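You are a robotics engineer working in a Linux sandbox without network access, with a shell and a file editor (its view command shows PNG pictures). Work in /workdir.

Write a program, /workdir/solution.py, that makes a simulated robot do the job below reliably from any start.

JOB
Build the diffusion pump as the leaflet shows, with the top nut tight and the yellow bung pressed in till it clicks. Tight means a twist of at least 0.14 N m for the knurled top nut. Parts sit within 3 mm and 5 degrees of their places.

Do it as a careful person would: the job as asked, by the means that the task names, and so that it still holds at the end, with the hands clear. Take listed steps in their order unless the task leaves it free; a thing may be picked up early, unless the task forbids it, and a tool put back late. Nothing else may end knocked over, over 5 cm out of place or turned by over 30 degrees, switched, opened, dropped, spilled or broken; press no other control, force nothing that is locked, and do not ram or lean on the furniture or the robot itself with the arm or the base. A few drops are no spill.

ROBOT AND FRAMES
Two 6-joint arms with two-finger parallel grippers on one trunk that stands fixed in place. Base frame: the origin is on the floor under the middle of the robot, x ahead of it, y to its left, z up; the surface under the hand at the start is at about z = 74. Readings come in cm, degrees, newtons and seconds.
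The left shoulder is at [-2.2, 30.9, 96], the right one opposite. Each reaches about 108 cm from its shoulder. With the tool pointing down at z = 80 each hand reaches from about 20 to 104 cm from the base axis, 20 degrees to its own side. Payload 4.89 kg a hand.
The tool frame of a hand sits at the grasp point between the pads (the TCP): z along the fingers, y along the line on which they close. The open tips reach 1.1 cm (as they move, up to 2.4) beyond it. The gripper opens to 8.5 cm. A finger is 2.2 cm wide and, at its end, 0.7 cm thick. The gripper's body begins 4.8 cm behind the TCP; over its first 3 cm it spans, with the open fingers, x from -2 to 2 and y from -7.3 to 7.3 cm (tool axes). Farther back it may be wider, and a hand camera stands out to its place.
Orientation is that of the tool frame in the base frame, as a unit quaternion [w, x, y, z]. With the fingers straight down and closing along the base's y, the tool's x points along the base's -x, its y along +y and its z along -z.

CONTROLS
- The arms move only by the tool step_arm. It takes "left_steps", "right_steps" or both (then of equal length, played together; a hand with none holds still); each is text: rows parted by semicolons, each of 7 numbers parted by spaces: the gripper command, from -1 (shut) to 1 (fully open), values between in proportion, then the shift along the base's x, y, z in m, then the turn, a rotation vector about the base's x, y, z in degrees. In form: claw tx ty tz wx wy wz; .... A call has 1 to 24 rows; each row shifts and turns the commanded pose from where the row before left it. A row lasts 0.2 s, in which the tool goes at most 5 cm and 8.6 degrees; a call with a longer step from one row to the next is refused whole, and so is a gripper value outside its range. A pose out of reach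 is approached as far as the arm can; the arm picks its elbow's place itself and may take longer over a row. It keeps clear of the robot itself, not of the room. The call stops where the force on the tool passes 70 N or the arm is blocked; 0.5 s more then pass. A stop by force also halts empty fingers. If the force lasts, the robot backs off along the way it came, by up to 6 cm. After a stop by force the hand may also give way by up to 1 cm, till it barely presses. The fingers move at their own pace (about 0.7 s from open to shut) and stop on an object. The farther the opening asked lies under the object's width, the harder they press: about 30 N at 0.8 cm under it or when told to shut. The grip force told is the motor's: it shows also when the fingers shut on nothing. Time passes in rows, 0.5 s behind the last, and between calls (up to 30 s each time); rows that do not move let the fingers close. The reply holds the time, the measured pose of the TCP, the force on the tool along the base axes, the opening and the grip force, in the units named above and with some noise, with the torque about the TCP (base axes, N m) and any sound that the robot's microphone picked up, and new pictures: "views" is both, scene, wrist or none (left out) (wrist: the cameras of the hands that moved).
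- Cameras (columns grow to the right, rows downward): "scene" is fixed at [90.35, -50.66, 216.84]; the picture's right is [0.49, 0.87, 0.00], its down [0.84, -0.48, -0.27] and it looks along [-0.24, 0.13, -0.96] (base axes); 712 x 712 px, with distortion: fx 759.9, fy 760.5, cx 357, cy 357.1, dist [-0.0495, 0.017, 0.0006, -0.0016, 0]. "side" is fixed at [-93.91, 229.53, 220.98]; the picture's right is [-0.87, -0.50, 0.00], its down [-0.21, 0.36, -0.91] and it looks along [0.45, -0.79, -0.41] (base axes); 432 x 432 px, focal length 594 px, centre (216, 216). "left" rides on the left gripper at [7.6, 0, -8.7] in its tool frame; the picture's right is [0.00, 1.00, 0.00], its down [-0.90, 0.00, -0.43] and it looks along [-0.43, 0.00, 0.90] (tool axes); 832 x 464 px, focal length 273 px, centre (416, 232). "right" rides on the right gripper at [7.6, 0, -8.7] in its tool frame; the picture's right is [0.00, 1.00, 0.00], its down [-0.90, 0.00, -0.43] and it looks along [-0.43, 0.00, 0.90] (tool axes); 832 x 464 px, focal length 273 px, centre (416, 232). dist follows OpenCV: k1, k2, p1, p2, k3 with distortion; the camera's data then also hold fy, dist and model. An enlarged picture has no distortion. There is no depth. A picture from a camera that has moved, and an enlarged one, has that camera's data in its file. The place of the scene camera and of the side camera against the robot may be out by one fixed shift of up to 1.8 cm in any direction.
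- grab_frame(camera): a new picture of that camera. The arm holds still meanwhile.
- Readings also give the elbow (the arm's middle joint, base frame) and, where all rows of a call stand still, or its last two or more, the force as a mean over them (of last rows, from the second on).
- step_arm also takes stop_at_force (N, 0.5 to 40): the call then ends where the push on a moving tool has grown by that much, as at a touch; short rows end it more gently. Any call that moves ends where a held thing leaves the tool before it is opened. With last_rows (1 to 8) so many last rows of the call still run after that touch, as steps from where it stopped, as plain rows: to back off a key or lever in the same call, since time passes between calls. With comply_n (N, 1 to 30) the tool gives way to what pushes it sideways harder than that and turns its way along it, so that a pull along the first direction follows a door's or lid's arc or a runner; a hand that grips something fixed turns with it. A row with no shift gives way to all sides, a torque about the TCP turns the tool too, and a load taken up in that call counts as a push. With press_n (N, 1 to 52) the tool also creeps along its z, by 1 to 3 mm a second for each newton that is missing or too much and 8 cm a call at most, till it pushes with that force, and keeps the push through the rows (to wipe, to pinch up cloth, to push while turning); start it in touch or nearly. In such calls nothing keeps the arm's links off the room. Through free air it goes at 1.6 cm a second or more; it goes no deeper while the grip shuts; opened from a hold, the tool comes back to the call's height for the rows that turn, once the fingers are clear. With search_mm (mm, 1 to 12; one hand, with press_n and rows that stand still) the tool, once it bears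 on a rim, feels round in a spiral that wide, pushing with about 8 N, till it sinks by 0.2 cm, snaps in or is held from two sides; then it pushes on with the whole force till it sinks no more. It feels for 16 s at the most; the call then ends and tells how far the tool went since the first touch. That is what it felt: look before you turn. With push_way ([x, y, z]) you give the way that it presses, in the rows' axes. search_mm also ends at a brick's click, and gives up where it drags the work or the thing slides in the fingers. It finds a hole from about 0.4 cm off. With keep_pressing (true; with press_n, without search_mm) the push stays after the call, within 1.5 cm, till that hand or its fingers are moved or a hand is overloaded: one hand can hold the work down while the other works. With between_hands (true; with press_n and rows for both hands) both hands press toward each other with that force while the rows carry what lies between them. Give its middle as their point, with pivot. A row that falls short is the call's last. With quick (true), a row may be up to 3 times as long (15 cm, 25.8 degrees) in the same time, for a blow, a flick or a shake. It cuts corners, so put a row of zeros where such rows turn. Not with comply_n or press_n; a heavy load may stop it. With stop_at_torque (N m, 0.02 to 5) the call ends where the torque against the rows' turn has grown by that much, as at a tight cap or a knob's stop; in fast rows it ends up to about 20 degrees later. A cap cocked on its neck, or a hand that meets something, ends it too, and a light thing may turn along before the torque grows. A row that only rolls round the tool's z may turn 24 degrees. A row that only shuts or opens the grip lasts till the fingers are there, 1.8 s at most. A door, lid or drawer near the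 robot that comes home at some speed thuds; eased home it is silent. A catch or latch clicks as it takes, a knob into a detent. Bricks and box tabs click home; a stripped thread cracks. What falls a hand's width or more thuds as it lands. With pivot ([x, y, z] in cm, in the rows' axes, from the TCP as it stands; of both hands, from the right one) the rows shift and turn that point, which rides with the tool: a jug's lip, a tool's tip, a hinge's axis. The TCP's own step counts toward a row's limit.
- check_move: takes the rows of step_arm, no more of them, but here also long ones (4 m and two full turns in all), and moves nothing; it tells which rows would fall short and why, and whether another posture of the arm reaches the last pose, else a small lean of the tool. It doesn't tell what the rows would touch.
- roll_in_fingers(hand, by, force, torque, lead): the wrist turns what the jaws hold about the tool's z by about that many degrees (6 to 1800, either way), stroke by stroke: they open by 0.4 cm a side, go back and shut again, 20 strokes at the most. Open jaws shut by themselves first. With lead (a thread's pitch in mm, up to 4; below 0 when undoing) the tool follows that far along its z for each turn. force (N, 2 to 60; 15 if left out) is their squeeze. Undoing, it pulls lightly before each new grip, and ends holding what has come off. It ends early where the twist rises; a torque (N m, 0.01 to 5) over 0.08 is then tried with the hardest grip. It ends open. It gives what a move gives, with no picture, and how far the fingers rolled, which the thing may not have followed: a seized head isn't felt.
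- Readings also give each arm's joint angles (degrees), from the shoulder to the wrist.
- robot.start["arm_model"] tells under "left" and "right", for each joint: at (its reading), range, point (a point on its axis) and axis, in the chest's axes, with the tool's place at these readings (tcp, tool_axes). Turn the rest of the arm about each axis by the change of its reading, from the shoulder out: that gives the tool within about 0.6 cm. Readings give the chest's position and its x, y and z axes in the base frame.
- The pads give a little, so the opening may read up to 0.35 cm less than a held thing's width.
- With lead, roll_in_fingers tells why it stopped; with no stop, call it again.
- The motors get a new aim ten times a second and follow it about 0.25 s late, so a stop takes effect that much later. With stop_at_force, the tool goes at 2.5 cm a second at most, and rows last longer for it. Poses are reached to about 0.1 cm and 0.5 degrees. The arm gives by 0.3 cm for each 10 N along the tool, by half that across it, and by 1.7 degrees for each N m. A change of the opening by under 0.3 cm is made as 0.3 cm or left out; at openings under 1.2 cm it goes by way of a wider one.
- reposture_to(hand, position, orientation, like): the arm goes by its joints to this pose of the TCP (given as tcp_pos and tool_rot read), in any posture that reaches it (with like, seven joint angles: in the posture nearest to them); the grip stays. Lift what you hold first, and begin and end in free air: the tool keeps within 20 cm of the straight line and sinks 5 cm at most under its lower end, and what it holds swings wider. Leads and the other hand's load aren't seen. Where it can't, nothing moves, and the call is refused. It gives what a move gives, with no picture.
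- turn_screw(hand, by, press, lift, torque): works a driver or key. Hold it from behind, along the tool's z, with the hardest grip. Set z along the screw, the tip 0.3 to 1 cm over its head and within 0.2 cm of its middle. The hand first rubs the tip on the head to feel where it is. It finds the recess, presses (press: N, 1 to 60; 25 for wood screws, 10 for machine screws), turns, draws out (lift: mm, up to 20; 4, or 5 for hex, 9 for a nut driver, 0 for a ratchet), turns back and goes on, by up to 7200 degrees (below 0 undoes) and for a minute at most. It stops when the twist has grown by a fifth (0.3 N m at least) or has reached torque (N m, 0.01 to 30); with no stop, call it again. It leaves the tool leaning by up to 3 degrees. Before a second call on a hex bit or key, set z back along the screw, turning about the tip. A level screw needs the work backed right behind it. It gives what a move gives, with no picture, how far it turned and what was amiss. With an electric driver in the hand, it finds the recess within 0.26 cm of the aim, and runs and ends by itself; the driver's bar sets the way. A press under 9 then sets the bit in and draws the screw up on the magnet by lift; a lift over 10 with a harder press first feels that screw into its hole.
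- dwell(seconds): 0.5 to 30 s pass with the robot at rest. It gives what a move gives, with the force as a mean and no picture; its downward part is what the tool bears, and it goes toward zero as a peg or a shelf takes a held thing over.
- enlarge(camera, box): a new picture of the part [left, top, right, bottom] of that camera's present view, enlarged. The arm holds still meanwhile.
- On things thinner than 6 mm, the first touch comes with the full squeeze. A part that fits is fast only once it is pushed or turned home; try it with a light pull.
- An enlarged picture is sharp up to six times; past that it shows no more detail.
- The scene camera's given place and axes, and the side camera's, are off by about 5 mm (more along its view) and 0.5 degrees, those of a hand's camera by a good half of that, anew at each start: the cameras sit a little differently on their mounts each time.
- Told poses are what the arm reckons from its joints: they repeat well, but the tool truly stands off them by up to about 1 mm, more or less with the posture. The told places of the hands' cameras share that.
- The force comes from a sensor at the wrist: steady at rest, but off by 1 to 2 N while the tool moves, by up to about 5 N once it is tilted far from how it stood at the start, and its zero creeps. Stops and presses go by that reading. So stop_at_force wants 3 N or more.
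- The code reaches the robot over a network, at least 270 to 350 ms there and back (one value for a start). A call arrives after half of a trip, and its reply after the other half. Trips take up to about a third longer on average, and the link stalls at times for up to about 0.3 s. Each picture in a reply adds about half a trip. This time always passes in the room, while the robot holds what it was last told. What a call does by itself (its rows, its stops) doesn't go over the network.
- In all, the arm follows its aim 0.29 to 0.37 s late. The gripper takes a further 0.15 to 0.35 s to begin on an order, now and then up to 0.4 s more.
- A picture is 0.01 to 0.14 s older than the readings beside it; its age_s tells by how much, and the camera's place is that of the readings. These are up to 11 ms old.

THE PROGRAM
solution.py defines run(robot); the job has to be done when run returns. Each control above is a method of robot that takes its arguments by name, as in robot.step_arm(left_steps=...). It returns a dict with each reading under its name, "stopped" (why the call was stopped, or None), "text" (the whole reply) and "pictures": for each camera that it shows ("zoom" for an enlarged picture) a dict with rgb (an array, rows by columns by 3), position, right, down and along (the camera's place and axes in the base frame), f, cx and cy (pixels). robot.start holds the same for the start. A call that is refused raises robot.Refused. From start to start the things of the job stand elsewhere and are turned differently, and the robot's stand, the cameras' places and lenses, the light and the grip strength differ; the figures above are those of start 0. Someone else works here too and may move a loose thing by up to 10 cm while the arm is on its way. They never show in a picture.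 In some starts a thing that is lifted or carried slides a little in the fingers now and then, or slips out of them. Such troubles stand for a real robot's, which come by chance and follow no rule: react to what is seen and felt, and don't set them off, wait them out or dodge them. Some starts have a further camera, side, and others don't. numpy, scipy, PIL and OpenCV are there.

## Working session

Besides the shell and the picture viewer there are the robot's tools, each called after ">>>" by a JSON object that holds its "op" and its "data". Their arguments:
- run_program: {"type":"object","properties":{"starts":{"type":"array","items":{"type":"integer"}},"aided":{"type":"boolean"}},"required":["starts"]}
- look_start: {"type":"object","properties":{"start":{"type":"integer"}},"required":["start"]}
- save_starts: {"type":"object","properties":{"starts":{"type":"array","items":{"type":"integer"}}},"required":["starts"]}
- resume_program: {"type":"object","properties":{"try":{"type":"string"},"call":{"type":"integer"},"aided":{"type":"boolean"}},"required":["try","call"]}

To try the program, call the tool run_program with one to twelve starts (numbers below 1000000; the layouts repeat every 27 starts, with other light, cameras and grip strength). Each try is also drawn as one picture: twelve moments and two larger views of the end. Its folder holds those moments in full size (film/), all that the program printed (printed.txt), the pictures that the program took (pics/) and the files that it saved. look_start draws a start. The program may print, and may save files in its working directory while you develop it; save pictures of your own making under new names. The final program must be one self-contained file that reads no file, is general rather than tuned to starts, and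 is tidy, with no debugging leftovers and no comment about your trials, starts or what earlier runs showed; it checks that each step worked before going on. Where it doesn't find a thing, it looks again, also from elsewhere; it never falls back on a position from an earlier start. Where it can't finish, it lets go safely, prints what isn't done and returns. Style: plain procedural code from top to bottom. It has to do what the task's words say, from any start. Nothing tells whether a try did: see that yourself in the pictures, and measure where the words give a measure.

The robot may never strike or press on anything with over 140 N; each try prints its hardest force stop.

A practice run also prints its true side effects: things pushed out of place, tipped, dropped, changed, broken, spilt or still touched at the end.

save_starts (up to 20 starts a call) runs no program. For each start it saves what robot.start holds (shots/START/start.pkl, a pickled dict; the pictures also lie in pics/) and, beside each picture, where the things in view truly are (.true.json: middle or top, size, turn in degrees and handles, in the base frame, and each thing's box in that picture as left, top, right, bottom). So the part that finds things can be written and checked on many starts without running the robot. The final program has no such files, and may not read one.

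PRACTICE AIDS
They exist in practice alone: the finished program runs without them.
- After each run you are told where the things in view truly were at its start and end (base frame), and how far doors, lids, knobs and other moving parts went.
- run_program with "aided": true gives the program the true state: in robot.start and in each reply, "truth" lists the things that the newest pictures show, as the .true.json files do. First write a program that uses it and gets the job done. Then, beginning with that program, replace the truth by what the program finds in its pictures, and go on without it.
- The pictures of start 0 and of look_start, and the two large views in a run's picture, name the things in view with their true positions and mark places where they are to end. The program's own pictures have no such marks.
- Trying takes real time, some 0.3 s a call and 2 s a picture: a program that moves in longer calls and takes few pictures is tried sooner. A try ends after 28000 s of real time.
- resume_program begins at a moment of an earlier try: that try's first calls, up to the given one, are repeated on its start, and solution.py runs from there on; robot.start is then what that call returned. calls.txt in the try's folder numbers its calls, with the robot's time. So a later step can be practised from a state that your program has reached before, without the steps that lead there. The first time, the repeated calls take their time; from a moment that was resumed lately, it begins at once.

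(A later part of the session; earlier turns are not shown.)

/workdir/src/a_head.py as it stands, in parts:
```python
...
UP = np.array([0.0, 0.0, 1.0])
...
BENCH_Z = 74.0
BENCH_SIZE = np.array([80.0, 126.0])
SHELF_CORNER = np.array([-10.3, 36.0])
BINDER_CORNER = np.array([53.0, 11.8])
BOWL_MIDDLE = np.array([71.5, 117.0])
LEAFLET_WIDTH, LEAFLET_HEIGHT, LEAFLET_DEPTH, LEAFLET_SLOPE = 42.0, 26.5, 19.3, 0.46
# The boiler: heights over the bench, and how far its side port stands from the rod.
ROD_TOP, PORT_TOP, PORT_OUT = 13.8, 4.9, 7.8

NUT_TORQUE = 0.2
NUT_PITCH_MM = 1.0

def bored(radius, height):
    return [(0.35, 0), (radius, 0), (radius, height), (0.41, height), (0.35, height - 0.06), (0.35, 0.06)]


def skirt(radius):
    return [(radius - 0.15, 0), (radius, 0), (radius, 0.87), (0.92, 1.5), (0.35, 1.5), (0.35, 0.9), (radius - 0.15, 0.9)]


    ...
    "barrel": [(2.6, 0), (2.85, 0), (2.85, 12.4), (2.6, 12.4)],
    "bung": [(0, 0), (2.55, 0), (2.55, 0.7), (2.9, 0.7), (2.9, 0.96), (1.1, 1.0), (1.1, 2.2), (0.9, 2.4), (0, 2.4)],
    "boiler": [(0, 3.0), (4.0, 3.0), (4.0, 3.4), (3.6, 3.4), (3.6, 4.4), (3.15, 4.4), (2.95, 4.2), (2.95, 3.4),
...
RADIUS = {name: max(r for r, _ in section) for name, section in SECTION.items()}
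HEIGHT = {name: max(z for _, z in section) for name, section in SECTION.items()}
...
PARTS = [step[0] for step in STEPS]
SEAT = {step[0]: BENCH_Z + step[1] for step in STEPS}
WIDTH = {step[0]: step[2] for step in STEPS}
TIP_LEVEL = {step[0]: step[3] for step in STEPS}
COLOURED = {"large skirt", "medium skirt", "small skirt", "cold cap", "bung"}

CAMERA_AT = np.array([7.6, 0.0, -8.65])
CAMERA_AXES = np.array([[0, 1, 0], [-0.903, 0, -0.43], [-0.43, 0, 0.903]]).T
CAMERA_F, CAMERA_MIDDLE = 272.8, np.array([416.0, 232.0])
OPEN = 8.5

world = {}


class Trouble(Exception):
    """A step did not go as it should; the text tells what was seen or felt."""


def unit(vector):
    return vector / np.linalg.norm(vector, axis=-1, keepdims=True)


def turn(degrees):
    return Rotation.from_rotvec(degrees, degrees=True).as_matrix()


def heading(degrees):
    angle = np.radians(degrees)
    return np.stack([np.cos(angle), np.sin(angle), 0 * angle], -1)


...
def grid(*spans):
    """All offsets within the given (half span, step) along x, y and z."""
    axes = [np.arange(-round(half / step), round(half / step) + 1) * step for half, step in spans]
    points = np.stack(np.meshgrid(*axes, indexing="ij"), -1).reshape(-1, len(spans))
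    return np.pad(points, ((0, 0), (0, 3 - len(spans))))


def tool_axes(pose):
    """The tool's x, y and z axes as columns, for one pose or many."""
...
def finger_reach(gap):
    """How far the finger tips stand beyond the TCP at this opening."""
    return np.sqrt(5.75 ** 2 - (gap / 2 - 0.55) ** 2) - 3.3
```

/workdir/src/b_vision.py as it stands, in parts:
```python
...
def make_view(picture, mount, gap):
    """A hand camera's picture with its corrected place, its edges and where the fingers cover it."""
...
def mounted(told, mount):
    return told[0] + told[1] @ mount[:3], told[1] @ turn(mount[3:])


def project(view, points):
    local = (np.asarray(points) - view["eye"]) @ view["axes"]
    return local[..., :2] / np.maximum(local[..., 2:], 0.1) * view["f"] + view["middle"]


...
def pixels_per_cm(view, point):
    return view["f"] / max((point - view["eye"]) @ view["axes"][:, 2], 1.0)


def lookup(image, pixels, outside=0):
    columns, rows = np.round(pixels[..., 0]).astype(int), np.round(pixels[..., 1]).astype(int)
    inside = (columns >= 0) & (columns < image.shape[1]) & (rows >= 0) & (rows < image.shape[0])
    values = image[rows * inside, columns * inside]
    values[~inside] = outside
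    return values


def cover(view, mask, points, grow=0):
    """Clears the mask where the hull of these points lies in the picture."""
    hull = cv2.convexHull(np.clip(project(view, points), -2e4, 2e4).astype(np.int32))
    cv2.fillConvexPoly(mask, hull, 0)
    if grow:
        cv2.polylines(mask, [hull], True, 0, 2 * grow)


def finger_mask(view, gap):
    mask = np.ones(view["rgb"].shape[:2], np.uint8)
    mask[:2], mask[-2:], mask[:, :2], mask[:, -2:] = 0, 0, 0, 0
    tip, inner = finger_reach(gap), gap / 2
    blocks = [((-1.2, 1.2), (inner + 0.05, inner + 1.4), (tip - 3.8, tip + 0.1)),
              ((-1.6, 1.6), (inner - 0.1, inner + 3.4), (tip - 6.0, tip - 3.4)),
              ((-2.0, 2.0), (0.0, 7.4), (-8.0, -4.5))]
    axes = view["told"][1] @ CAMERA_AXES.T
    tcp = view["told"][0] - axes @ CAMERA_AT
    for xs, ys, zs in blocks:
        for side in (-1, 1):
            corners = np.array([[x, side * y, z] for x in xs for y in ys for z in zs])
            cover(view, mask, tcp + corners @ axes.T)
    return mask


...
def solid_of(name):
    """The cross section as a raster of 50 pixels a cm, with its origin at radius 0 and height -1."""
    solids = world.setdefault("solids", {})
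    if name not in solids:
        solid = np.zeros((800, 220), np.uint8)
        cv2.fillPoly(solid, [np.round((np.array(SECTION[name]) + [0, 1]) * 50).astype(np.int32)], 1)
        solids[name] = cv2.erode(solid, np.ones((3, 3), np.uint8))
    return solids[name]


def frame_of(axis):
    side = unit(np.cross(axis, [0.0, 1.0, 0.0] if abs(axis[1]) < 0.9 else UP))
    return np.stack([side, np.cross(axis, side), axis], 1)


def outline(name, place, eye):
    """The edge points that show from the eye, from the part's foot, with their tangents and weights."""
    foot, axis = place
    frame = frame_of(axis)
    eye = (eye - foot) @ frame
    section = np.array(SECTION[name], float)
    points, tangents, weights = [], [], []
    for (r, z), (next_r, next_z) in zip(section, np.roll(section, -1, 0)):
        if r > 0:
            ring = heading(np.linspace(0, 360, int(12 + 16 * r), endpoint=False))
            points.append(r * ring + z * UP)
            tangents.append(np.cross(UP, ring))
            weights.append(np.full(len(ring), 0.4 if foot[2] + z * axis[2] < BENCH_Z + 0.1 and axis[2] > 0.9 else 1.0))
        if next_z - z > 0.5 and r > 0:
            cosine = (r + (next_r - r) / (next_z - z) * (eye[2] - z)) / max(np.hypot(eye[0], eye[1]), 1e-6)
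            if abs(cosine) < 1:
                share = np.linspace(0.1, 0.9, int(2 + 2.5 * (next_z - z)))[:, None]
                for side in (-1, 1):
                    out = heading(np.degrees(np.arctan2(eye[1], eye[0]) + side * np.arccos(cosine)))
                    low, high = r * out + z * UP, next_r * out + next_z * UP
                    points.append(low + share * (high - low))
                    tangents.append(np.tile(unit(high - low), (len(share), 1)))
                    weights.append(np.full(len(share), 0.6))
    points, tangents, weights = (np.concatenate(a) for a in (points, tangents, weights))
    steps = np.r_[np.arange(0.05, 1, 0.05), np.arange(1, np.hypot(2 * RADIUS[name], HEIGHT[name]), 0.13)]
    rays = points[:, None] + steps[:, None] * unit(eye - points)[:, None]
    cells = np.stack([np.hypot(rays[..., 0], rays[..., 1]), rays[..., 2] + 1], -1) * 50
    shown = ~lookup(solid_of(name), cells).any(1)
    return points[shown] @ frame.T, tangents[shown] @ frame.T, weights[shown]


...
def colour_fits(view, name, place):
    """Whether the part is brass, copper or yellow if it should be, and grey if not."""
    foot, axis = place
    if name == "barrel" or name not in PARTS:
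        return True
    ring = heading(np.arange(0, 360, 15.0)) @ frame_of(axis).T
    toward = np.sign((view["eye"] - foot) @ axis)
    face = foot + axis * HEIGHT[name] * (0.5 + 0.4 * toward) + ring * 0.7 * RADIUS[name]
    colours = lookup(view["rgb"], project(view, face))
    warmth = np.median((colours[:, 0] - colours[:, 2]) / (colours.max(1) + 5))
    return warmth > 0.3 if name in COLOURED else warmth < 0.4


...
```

View /workdir/v/a.png

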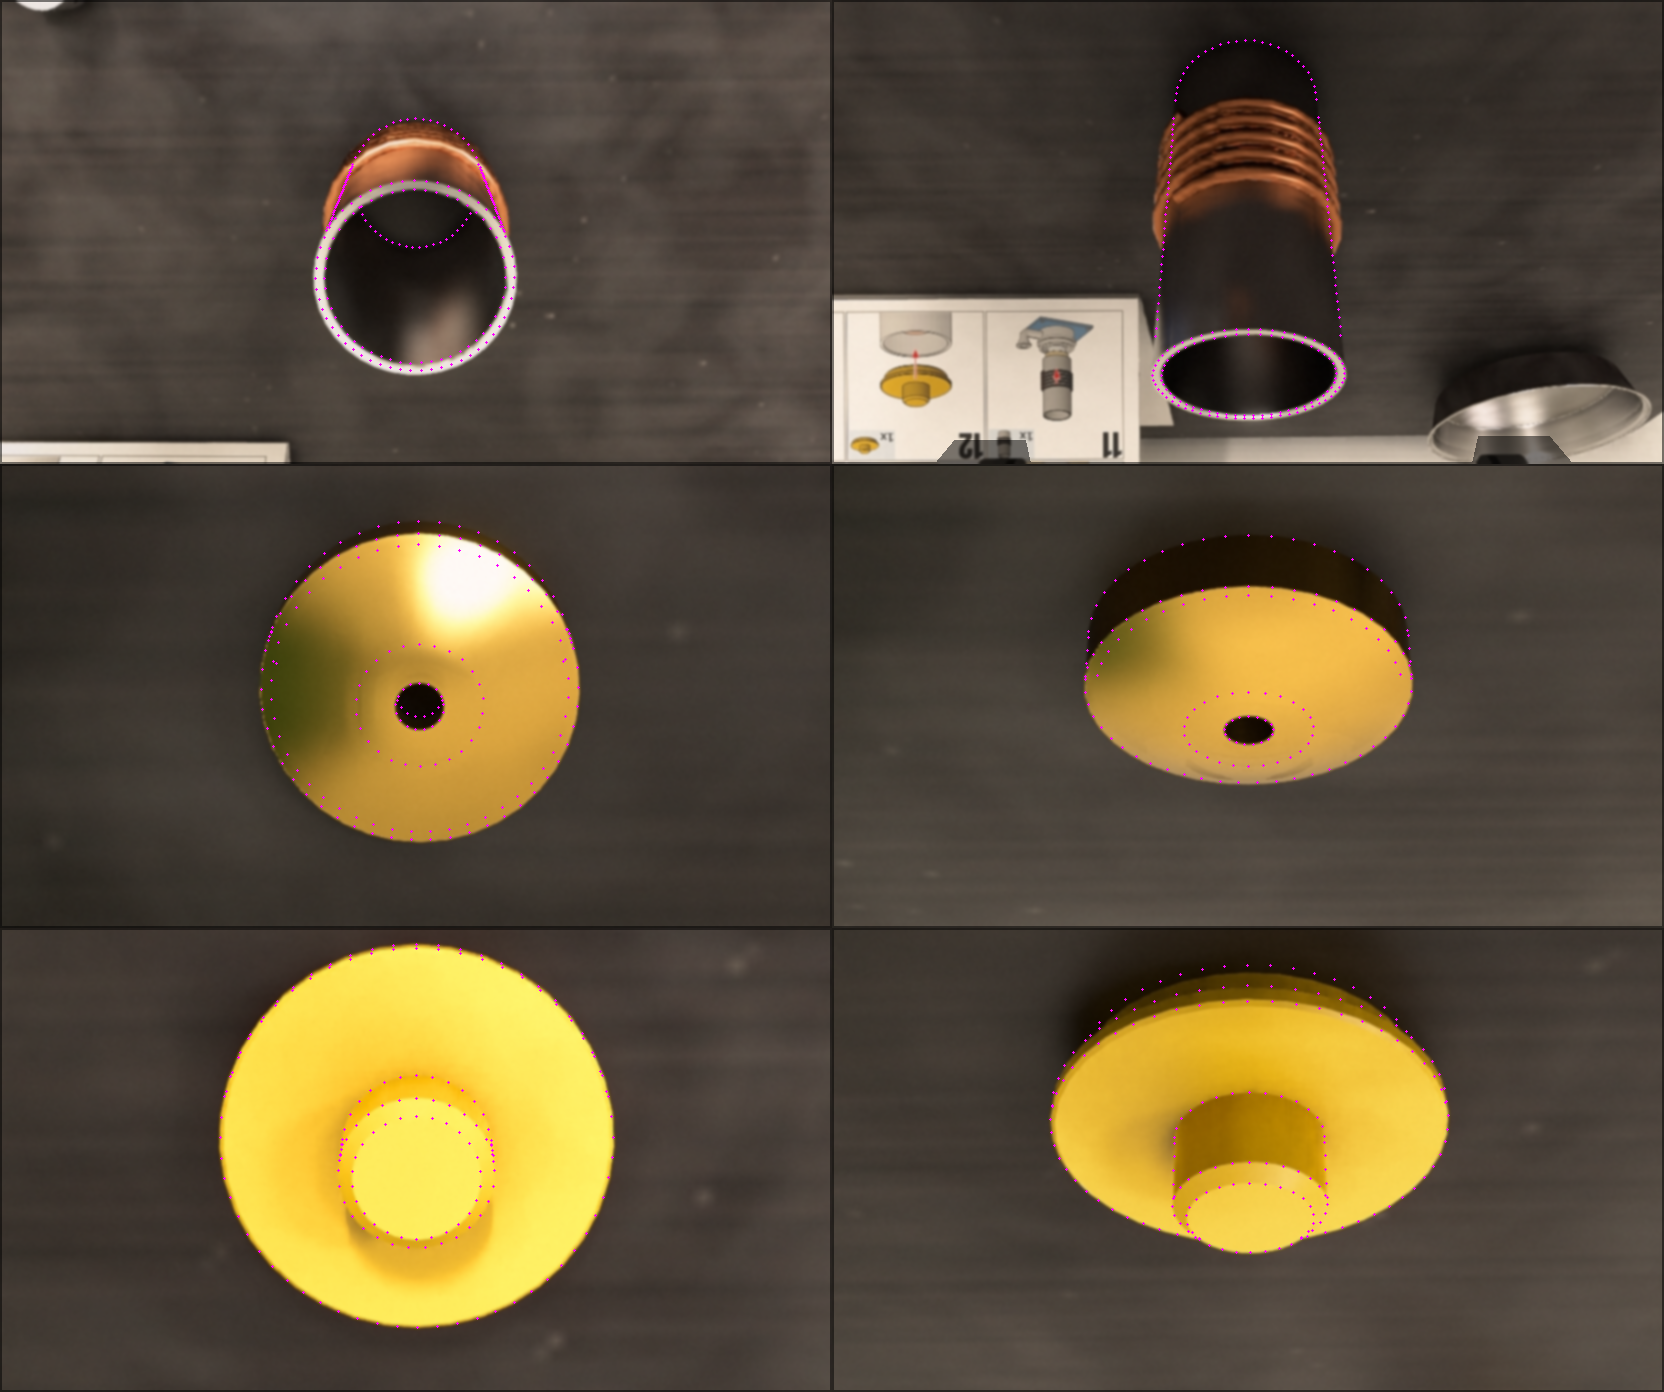

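```bash
cd /workdir && python3 - <<'E'
import re
p='src/a_head.py';s=open(p).read()
s=s.replace('''    return [(radius - 0.15, 0), (radius, 0), (radius, 0.87), (0.92, 1.5), (0.35, 1.5), (0.35, 0.9), (radius - 0.15, 0.9)]''','''    return [(radius - 0.15, 0), (radius, 0), (radius, 0.89), (0.9, 1.5), (0.35, 1.5), (0.35, 0.8), (radius - 0.15, 0.8)]''')
s=s.replace('''    return [(0.35, 0), (radius, 0), (radius, height), (0.41, height), (0.35, height - 0.06), (0.35, 0.06)]''','''    return [(0.41, 0), (radius, 0), (radius, height), (0.41, height), (0.35, height - 0.07), (0.35, 0.07)]''')
s=s.replace('"bung": [(0, 0), (2.55, 0), (2.55, 0.7), (2.9, 0.7), (2.9, 0.96), (1.1, 1.0), (1.1, 2.2), (0.9, 2.4), (0, 2.4)]','"bung": [(0, 0), (2.45, 0), (2.58, 0.7), (2.9, 0.7), (2.9, 0.95), (1.1, 1.0), (1.1, 2.2), (0.9, 2.4), (0, 2.4)]')
s=s.replace('''BINDER_CORNER = np.array([53.0, 11.8])
BOWL_MIDDLE = np.array([71.5, 117.0])''','''FILE_CORNER = np.array([53.0, 12.0, 36.0])
DISH = (71.5, 117.0, 9.5, 6.0)''')
s=s.replace('''ROD_TOP, PORT_TOP, PORT_OUT = 13.8, 4.9, 7.8
''','''ROD_TOP, PORT_TOP, PORT_OUT = 13.8, 4.9, 7.8
# The barrel's coil: its radius, and the heights between which it is wound.
COIL_RADIUS, COIL_LOW, COIL_HIGH = 3.3, 2.9, 7.2
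''')
s=s.replace('''OPEN = 8.5
''','''OPEN = 8.5

# Each arm's upright axis, the side to which its wrist stands off, and where it waits.
ARM_AXIS = {"right": np.array([6.0, -42.0, 96.0]), "left": np.array([6.0, 42.0, 96.0])}
ARM_SIDE = {"right": 1, "left": -1}
REST = {"right": np.array([45.0, -35.0, 112.0, 0, 0]), "left": np.array([36.0, 44.0, 116.0, 0, 0])}
WRIST_BACK = 24.2
HOVER, LIFT = 9.0, 2.5
''')
s+='''

def to_base(frame, points):
    """Points of a frame [x, y, yaw] that lies on the bench, in the base frame."""
    points, frame = np.asarray(points, float), np.asarray(frame, float)
    origin = frame * [1, 1, 0] + BENCH_Z * UP
    return (origin + points[..., :1] * heading(frame[..., 2]) + points[..., 1:2] * heading(frame[..., 2] + 90)
            + points[..., 2:] * UP)


def to_frame(frame, points):
    return (points - np.array([frame[0], frame[1], BENCH_Z])) @ turn(frame[2] * UP)


def middle_of(name, place):
    return place[0] + place[1] * HEIGHT[name] / 2


def on_axis(z):
    """The point of the boiler's axis at this height."""
    return np.r_[world["boiler"][:2], z]
'''
open(p,'w').write(s)
p='src/b_vision.py';s=open(p).read()
s=s.replace('''        solids[name] = cv2.erode''','''        if name == "barrel":
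            solid[int(50 * (COIL_LOW + 1)):int(50 * (COIL_HIGH + 1)), 135:int(50 * COIL_RADIUS)] = 1
        solids[name] = cv2.erode''')
s=s.replace('''    for (r, z), (next_r, next_z) in zip(section, np.roll(section, -1, 0)):
        if r > 0:
''','''    faces = unit(np.roll(section, -1, 0) - section)
    sharp = (faces * np.roll(faces, 1, 0)).sum(1) < 0.9
    for (r, z), (next_r, next_z), shows in zip(section, np.roll(section, -1, 0), sharp):
        if r > 0 and shows:
''')
s=s.replace('''    rays = points[:, None] + steps[:, None] * unit(eye - points)[:, None]
''','''    rays = points[:, None] + steps[:, None] * unit(eye - points)[:, None]
''')
s=s.replace('''    if name == "barrel" or name not in PARTS:
        return True
    ring = heading(np.arange(0, 360, 15.0)) @ frame_of(axis).T
    toward = np.sign((view["eye"] - foot) @ axis)
    face = foot + axis * HEIGHT[name] * (0.5 + 0.4 * toward) + ring * 0.7 * RADIUS[name]
    colours = lookup(view["rgb"], project(view, face))
    warmth = np.median((colours[:, 0] - colours[:, 2]) / (colours.max(1) + 5))
    return warmth > 0.3 if name in COLOURED else warmth < 0.4
''','''    ring = heading(np.arange(0, 360, 10.0)) @ frame_of(axis).T
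    if name == "barrel":
        ring = ring[np.argsort(ring @ (foot - view["eye"]))[:12]]
        face = np.concatenate([foot + axis * z + ring * (COIL_RADIUS - 0.1) for z in (4.5, 5.5, 6.5)])
    else:
        toward = np.sign((view["eye"] - foot) @ axis)
        face = foot + axis * HEIGHT[name] * (0.5 + 0.4 * toward) + ring * 0.7 * RADIUS[name]
    colours = lookup(view["rgb"], project(view, face))
    warmth = np.median((colours[:, 0] - colours[:, 2]) / (colours.max(1) + 5))
    return warmth > 0.3 if name in COLOURED else warmth < 0.4
''')
s=s.replace('''def cover(view, mask, points, grow=0):
    """Clears the mask where the hull of these points lies in the picture."""
    hull = cv2.convexHull(np.clip(project(view, points), -2e4, 2e4).astype(np.int32))
''','''def cover(mask, pixels, grow=0):
    """Clears the mask within the hull of these pixels."""
    hull = cv2.convexHull(np.round(np.clip(pixels, -2e4, 2e4)).astype(np.int32))
''').replace("cover(view, mask, tcp + corners @ axes.T)","cover(mask, project(view, tcp + corners @ axes.T))")
open(p,'w').write(s)
p='src/a_head.py';s=open(p).read()
s=s.replace('"cold cap", "bung"}','"cold cap", "barrel", "bung"}')
open(p,'w').write(s)
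E
cat > src/c_room.py <<'E'


# ---------------------------------------------------------------- room for the arm

def posts(without=None):
    """The round things on the bench as upright cylinders: x, y, radius and top."""
    rows = [[*to_base(world["bench"], [DISH[0], DISH[1], 0])[:2], DISH[2], BENCH_Z + DISH[3]]]
    if "boiler" in world:
        x, y, yaw = world["boiler"]
        rows += [[x, y, 4.1, BENCH_Z + 4.5], [x, y, 0.35, BENCH_Z + ROD_TOP]]
        for out, radius in ((PORT_OUT, 1.6), (6.0, 1.1), (4.6, 1.1)):
            rows.append([*(on_axis(0) + out * heading(yaw))[:2], radius, BENCH_Z + PORT_TOP])
    things = {name: (on_axis(SEAT[name]), UP) for name in world["built"]} | world["loose"]
    for name, (foot, axis) in things.items():
        if name == without:
            continue
        radius = COIL_RADIUS if name == "barrel" else RADIUS[name]
        slant = np.hypot(axis[0], axis[1])
        for share in np.linspace(0, 1, 1 + int(slant * HEIGHT[name] / 0.9 + 0.7)):
            top = max(foot[2], foot[2] + axis[2] * HEIGHT[name]) + slant * radius
            rows.append([*(foot + share * HEIGHT[name] * axis)[:2], radius, top])
    return np.array(rows)


def outside(*depths):
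    """The distance from a block, given how far a point lies outside each of its faces."""
    depths = np.stack(np.broadcast_arrays(*depths))
    return np.linalg.norm(np.maximum(depths, 0), axis=0) + np.minimum(depths.max(0), 0)


def free_space(points, without=None):
    """How far each point is from the nearest thing but the bench top, less a margin for furniture."""
    x, y, z = np.moveaxis(to_frame(world["bench"], points), -1, 0)
    gaps = [outside(x - SHELF_CORNER[0], y - SHELF_CORNER[1]) - 1.5,
            outside(FILE_CORNER[0] - x, y - FILE_CORNER[1], z - FILE_CORNER[2]) - 1.5,
            BENCH_SIZE[0] - 5 - x, y - 1]
    if "leaflet" in world:
        x, y, z = np.moveaxis(to_frame(world["leaflet"], points), -1, 0)
        front = (LEAFLET_SLOPE * z - x) / np.hypot(1, LEAFLET_SLOPE)
        gaps.append(outside(np.maximum(front, z - LEAFLET_HEIGHT), abs(y) - LEAFLET_WIDTH / 2, x - LEAFLET_DEPTH) - 0.5)
    if "boiler" in world:
        x, y, z = np.moveaxis(to_frame(world["boiler"], points), -1, 0)
        gaps.append(outside(abs(x) - 6.3, abs(y) - 5.3, z - 1.0))
    for x, y, radius, top in posts(without):
        gaps.append(outside(np.hypot(points[..., 0] - x, points[..., 1] - y) - radius, points[..., 2] - top))
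    return np.min(gaps, 0)


def hand_balls(gap, held):
    """Balls that fill the hand and what it holds: middle in the tool frame, and radius."""
    tip, inner = finger_reach(gap), gap / 2
    finger = [(x, inner + 0.35, tip - 0.35, 0.42) for x in (-0.75, 0, 0.75)]
    finger += [(x, inner + 0.65, tip - back, 0.75) for x in (-0.5, 0.5) for back in (1.1, 2.1, 3.1)]
    finger += [(x, inner + 1.5, tip - 5.1, 1.9) for x in (-0.5, 0.5)]
    finger += [(0, inner / 2 + 3.3, tip / 2 - 7, 2.1), (0, 5.0, -9, 2.2), (0, 1.5, -6.9, 2.1), (-4.2, 0.8, -9.7, 1.8)]
    balls = [(x, side * y, z, radius) for x, y, z, radius in finger for side in (-1, 1)]
    balls += [(0, 0, z, 4.2) for z in (-12, -15.5, -19.5, -23.5, -27)] + [(8.05, 0, -10, 2.2), (5.3, 0, -11.5, 1.9)]
    if held:
        name, foot, axis = held
        end = min(HEIGHT[name] / 2, 2.0)
        radius = np.hypot(RADIUS[name], end)
        balls += [(*(foot + axis * z), radius) for z in np.linspace(end, HEIGHT[name] - end, 4)]
    return np.array(balls)


def arm_balls(hand, poses):
    """Balls that fill the arm at each pose, their radii, and whether the arm reaches the pose."""
    along = tool_axes(poses)[..., 2]
    wrist = poses[:, :3] - WRIST_BACK * along
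    x, y, _ = (wrist - ARM_AXIS[hand]).T
    pan = np.degrees(np.arctan2(y, x) - ARM_SIDE[hand] * np.arcsin(np.minimum(13.35 / np.hypot(x, y), 1)))
    ahead, aside = heading(pan), ARM_SIDE[hand] * heading(pan + 90)
    knee = wrist - 9.97 * unit(np.cross(along, heading(pan + 90)))
    out, up = ((knee - ARM_AXIS[hand]) * ahead).sum(1), knee[:, 2] - ARM_AXIS[hand][2]
    span = np.hypot(out, up)
    rise = np.arctan2(up, out) + np.arccos(np.clip((42.5 ** 2 + span ** 2 - 39.2 ** 2) / (85 * span), -1, 1))
    elbow = ARM_AXIS[hand] + 42.5 * (np.cos(rise)[:, None] * ahead + np.sin(rise)[:, None] * UP)
    forearm_end = knee - 13.35 * aside
    links = [(ARM_AXIS[hand] + 13.8 * aside, elbow + 13.8 * aside, 5.6, 10), (elbow + aside, elbow + 13.8 * aside, 6.2, 3),
             (elbow + 0.7 * aside, forearm_end + 0.7 * aside, 4.8, 12), (forearm_end, knee, 4.6, 4), (knee, wrist, 4.6, 3)]
    balls = np.concatenate([np.linspace(start, end, count, axis=1) for start, end, _, count in links], 1)
    radii = np.concatenate([np.full(count, radius) for _, _, radius, count in links])
    reaches = ((span < 80.8) & (out > 18) & (abs(poses[:, 3] - pan) < 162) & (abs((along * aside).sum(1)) < 0.8))
    return balls, radii, reaches


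def clearance(hand, poses, gap, held=None, without=None, floor=-0.3):
    """The room round hand and arm at each pose; far below zero where the pose can't be taken."""
    poses = np.asarray(poses, float)
    flat = poses.reshape(-1, 5)
    own = hand_balls(gap, held)
    balls, radii, reaches = arm_balls(hand, flat)
    balls = np.concatenate([flat[:, None, :3] + own[:, :3] @ tool_axes(flat).transpose(0, 2, 1), balls], 1)
    radii = np.r_[own[:, 3], radii]
    possible = reaches & ((balls[..., 2] - radii).min(1) > BENCH_Z + floor)
    room = np.full(len(flat), -99.0)
    room[possible] = (free_space(balls[possible], without) - radii).min(1)
    return room.reshape(poses.shape[:-1])


def in_sight(poses, point, without=None):
    """Whether nothing stands between the hand's camera at each pose and this point."""
    eyes = poses[:, :3] + tool_axes(poses) @ CAMERA_AT
    line = point + np.arange(3.0, 30.0)[:, None, None] * unit(eyes - point)
    return free_space(line, without).min(0) > 0.8


def backed_off(poses, distance, rise=0.0):
    """The poses drawn back along the tool and raised."""
    poses = np.array(poses, float)
    poses[..., :3] += rise * UP - distance * tool_axes(poses)[..., 2]
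    return poses


def leg(start, end):
    """Poses in small steps from start to end, with the wrist on a straight line, and the rows used up to each."""
    ends = backed_off([start, end], WRIST_BACK)
    change = ends[1] - ends[0]
    count = 2 + int(max(np.linalg.norm(change[:3]), abs(change[3]) / 3, abs(change[4]) / 2.5) / 1.2)
    poses = backed_off(np.linspace(ends[0], ends[1], count), -WRIST_BACK)
    steps = np.diff(poses, axis=0)
    rows = np.maximum(np.linalg.norm(steps[:, :3], axis=1) / 4.6, np.hypot(steps[:, 3], steps[:, 4]) / 8.0)
    return poses, np.r_[0, np.cumsum(rows)]


def find_route(hand, start, goal, gap, held):
    """The corners of a way from start to goal that keeps clear of everything."""
    def raised(pose, z):
        return np.r_[pose[:2], max(pose[2], z), pose[3:]]

    middle = (start + goal) / 2
    routes = [[start, goal]]
    for z in BENCH_Z + np.arange(16, 44, 4.5):
        over = raised(middle, z) * [1, 1, 1, 1, 0]
        routes += [[start, raised(start, z), raised(goal, z), goal], [start, raised(start, z), over, raised(goal, z), goal]]
    chance = np.random.default_rng(0)
    for z in chance.uniform(BENCH_Z + 16, BENCH_Z + 42, 120):
        via = np.r_[ARM_AXIS[hand][:2] + chance.uniform([40, -25], [80, 25]) + [0, 15 * ARM_SIDE[hand]], z,
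                    chance.uniform(*sorted([start[3], goal[3] + 1e-6])), 0]
        routes.append([start, backed_off(start, chance.uniform(0, 12), chance.uniform(0, 8)), via,
                       backed_off(goal, chance.uniform(0, 12), chance.uniform(0, 8)), goal])
    at_ends = clearance(hand, [start, goal], gap, held) - 0.1
    for margin in (2.0, 0.6):
        for corners in routes:
            poses = np.concatenate([leg(a, b)[0] for a, b in zip(corners, corners[1:])])
            need = np.full(len(poses), margin)
            for end, room in zip((start, goal), at_ends):
                near = np.linalg.norm(poses[:, :3] - end[:3], axis=1) < (10 if room > -50 else 4)
                need[near] = np.minimum(need[near], room)
            if (clearance(hand, poses, gap, held) >= need).all():
                return corners
    raise Trouble("there is no clear way for the arm")
E
cat > src/d_move.py <<'E'


# ---------------------------------------------------------------- moving

def call(control, **arguments):
    world["reply"] = getattr(world["robot"], control)(**arguments)
    return world["reply"]


def measured(hand):
    """The hand's position and axes as the robot reads them."""
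    w, x, y, z = world["reply"][hand + "_tool_rot"]
    return np.array(world["reply"][hand + "_tcp_pos"], float), Rotation.from_quat([x, y, z, w]).as_matrix()


def pose_of(hand):
    position, axes = measured(hand)
    pan = world["reply"][hand + "_joint angles"][0]
    yaw = pan + (np.degrees(np.arctan2(-axes[0, 1], axes[1, 1])) - pan + 180) % 360 - 180
    return np.r_[position, yaw, np.degrees(np.arctan2(axes[:, 2] @ heading(yaw), -axes[2, 2]))]


def gap_of(hand):
    return world["reply"][hand + "_finger_gap"]


def drive(hand, poses, **options):
    """Plays the poses as rows, from where the hand stands. Gives the reason if that was stopped."""
    position, axes = measured(hand)
    rows = []
    for pose in poses:
        spin = Rotation.from_matrix(tool_axes(pose) @ axes.T).as_rotvec(degrees=True)
        rows.append(" ".join(f"{value:.6f}" for value in (world["claw"][hand], *(pose[:3] - position) / 100, *spin)))
        position, axes = pose[:3], tool_axes(pose)
    for first in range(0, len(rows), 24):
        if call("step_arm", **{hand + "_steps": ";".join(rows[first:first + 24])}, **options)["stopped"]:
            break
    check_hold(hand)
    return world["reply"]["stopped"]


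def check_hold(hand):
    held = world["held"][hand]
    if held and gap_of(hand) < min(WIDTH[held[0]] - 0.6, 0.8 * WIDTH[held[0]]):
        world["held"][hand] = None
        world["last seen"][held[0]] = measured(hand)[0]
        raise Trouble("it slipped out of the fingers")


def glide(hand, goal, pace=1.0):
    """Moves straight to the goal, starting and ending gently."""
    poses, rows = leg(pose_of(hand), goal)
    time = np.linspace(0, 1, 3 + int(1.25 * rows[-1] / pace))[1:]
    share = (0.5 * time + 0.5 * time ** 2 * (3 - 2 * time)) * rows[-1]
    stopped = drive(hand, np.stack([np.interp(share, rows, column) for column in poses.T], 1))
    if stopped:
        raise Trouble(f"the arm was stopped: {stopped}")


def feel_to(hand, goal, force, step=0.5):
    """Moves slowly toward the goal. Tells whether it touched something on the way."""
    start = pose_of(hand)
    count = 2 + int(np.linalg.norm(goal[:3] - start[:3]) / step)
    return bool(drive(hand, np.linspace(start, goal, count)[1:], stop_at_force=force))


def travel(hand, goal):
    held = world["held"][hand]
    corners = find_route(hand, pose_of(hand), goal, gap_of(hand), held)
    for before, corner in zip(corners, corners[1:]):
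        if np.abs(corner - before).max() > 1e-6:
            glide(hand, corner, 0.7 if held else 1.0)


def set_gap(hand, gap):
    """Opens or shuts the fingers; a gap of 0 grips."""
    world["claw"][hand] = min(2 * gap / OPEN - 1, 1)
    world["held"][hand] = None
    call("step_arm", **{hand + "_steps": ";".join([f"{world['claw'][hand]:.3f} 0 0 0 0 0 0"] * 3)})


def use(hand):
    """Makes way for this hand by sending the other one to its rest."""
    other = "left" if hand == "right" else "right"
    if np.linalg.norm(pose_of(other)[:3] - REST[other][:3]) > 3:
        travel(other, REST[other])


def poses_toward(hand, point, leans):
    """Poses with the TCP at this point, for all ways in which the hand can be turned."""
    x, y, _ = point - ARM_AXIS[hand]
    yaws = 15 * round(np.degrees(np.arctan2(y, x)) / 15) + np.arange(-180, 181, 7.5)
    return np.array([[*point, yaw, lean] for lean in leans for yaw in yaws])


def look_at(hand, point, distance, yaw=0.0, without=None):
    """Brings the hand to where its camera has a free view of the point, turned as near to yaw as it can be."""
    poses = backed_off(poses_toward(hand, point, (0, 15, -15, 30, -30, 45, -45)), distance)
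    room = clearance(hand, poses, max(gap_of(hand), 4.0))
    cost = abs(poses[:, 3] - yaw) / 3 + abs(poses[:, 4]) + 60 * ~in_sight(poses, point, without)
    if room.max() < 1.5:
        raise Trouble("there is no place to look from")
    travel(hand, poses[np.where(room < 1.5, np.inf, cost).argmin()])
E
cat > src/e_find.py <<'E'


# ---------------------------------------------------------------- finding things

def photograph(hand):
    picture = world["robot"].grab_frame(camera=hand)["pictures"][hand]
    return make_view(picture, world["mount"][hand], gap_of(hand))


def close_up(hand, point, size):
    """An enlarged view that shows about this many cm round the point."""
    position, axes = measured(hand)
    eye, camera_axes = mounted((position + axes @ CAMERA_AT, axes @ CAMERA_AXES), world["mount"][hand])
    wide = {"eye": eye, "axes": camera_axes, "f": CAMERA_F, "middle": CAMERA_MIDDLE}
    half = np.clip(size / 2 * pixels_per_cm(wide, point), 40, 225) * CAMERA_MIDDLE / CAMERA_MIDDLE[1]
    middle = np.clip(project(wide, point), half, 2 * CAMERA_MIDDLE - half)
    box = [int(round(value)) for value in (*(middle - half), *(middle + half))]
    picture = world["robot"].enlarge(camera=hand, box=box)["pictures"]["zoom"]
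    return make_view(picture, world["mount"][hand], gap_of(hand))


def fit_borders(views, borders, frame, span):
    """The frame in which the borders (start, end, bright side) run between dark and bright, and their contrast."""
    lines = [np.linspace(start, end, int(np.linalg.norm(np.subtract(end, start)) / 1.5)) for start, end, _ in borders]
    points = np.concatenate(lines)
    sides = np.concatenate([np.tile(border[2], (len(line), 1)) for border, line in zip(borders, lines)])
    for step, angle, width in ((1.6, 4.0, 1.5), (0.5, 1.0, 0.7), (0.15, 0.3, 0.35)):
        frames = frame + grid((span, step), (span, step), (3 * angle, angle))
        total, count = np.zeros(len(frames)), np.zeros(len(frames))
        for view in views:
            light = np.where(view["open"] > 0, np.log(view["rgb"].mean(2) + 10), np.nan)
            for chunk in np.array_split(np.arange(len(frames)), 1 + len(frames) // 2000):
                bright, dark = (lookup(light, project(view, to_base(frames[chunk, None], points + way * sides)), np.nan)
                                for way in (width, -width))
                total[chunk] += np.nansum(np.clip(bright - dark, -0.8, 0.8), 1)
                count[chunk] += np.isfinite(bright - dark).sum(1)
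        frame, span = frames[total.argmax()], 1.3 * step
    return frame, total.max() / max(count[total.argmax()], 0.4 * len(points))


def fit_bench(views, frame, span):
    depth, width = 0.6 * BENCH_SIZE[0], BENCH_SIZE[1]
    borders = [((0, 0, 0), (0, width, 0), (-1, 0, 0)), ((0, 0, 0), (depth, 0, 0), (0, -1, 0)),
               ((0, width, 0), (depth, width, 0), (0, 1, 0))]
    return fit_borders(views, borders, frame, span)


def fit_leaflet(views, frame, span):
    half, rise = LEAFLET_WIDTH / 2, 9.0
    borders = [((0, -half, 0.3), (0, half, 0.3), unit(np.array([LEAFLET_SLOPE, 0, 1])))]
    borders += [((0, y, 0.3), (LEAFLET_SLOPE * rise, y, rise), (0, -np.sign(y), 0)) for y in (-half, half)]
    return fit_borders(views, borders, frame, span)


MAP_SCALE, MAP_LEVEL = 4, 1.2


def map_cells(points, eye=None):
    """Where points lie on the bench map; with an eye, where they hide the bench from it."""
    if eye is not None:
        points = eye + (points - eye) * (eye[2] - BENCH_Z - MAP_LEVEL) / np.maximum(eye[2] - points[..., 2:], 1.0)
    return to_frame(world["bench"], points)[..., 1::-1] * MAP_SCALE


def map_point(cell):
    return to_base(world["bench"], [cell[1] / MAP_SCALE, cell[0] / MAP_SCALE, MAP_LEVEL])


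def bench_map(view):
    """The view redrawn as a plan of the bench, and where that plan shows neither furniture nor the boiler."""
    rows, columns = np.mgrid[:BENCH_SIZE[0] * MAP_SCALE, :BENCH_SIZE[1] * MAP_SCALE] / MAP_SCALE
    points = to_base(world["bench"], np.stack([rows, columns, 0 * rows + MAP_LEVEL], -1))
    pixels = project(view, points).astype(np.float32)
    colours = cv2.remap(view["rgb"], pixels[..., 0], pixels[..., 1], cv2.INTER_LINEAR)
    rays = unit(points - view["eye"])
    seen = lookup(view["open"], pixels) * (rays[..., 2] < -0.42) * (rays @ view["axes"][:, 2] > 0.3)
    seen = cv2.erode(seen.astype(np.uint8), np.ones((5, 5), np.uint8))
    seen[:12], seen[-24:], seen[:, :12], seen[:, -12:] = 0, 0, 0, 0
    blocks = [to_base(world["bench"], [(x, y, z) for x in (FILE_CORNER[0] - 1, BENCH_SIZE[0])
                                       for y in (0, FILE_CORNER[1] + 1) for z in (0, FILE_CORNER[2])])]
    if "leaflet" in world:
        side = [(0, 0), (LEAFLET_DEPTH, 0), (LEAFLET_SLOPE * LEAFLET_HEIGHT, LEAFLET_HEIGHT), (LEAFLET_DEPTH, LEAFLET_HEIGHT / 2)]
        blocks.append(to_base(world["leaflet"], [(x, y * LEAFLET_WIDTH, z) for x, z in side for y in (-0.5, 0.5)]))
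    if "boiler" in world:
        blocks.append(to_base(world["boiler"], [(x, y, z) for x in (-6.3, 6.3) for y in (-5.3, 5.3) for z in (0, 0.8)]))
    for x, y, radius, top in posts()[:len(posts()) - loose_posts()]:
        ring = radius * heading(np.arange(0, 360, 20.0))
        blocks.append(np.concatenate([ring + [x, y, BENCH_Z], ring + [x, y, top]]))
    for block in blocks:
        cover(seen, map_cells(block, view["eye"]), 2)
    return colours, seen
E
```

```text
(no output)
```

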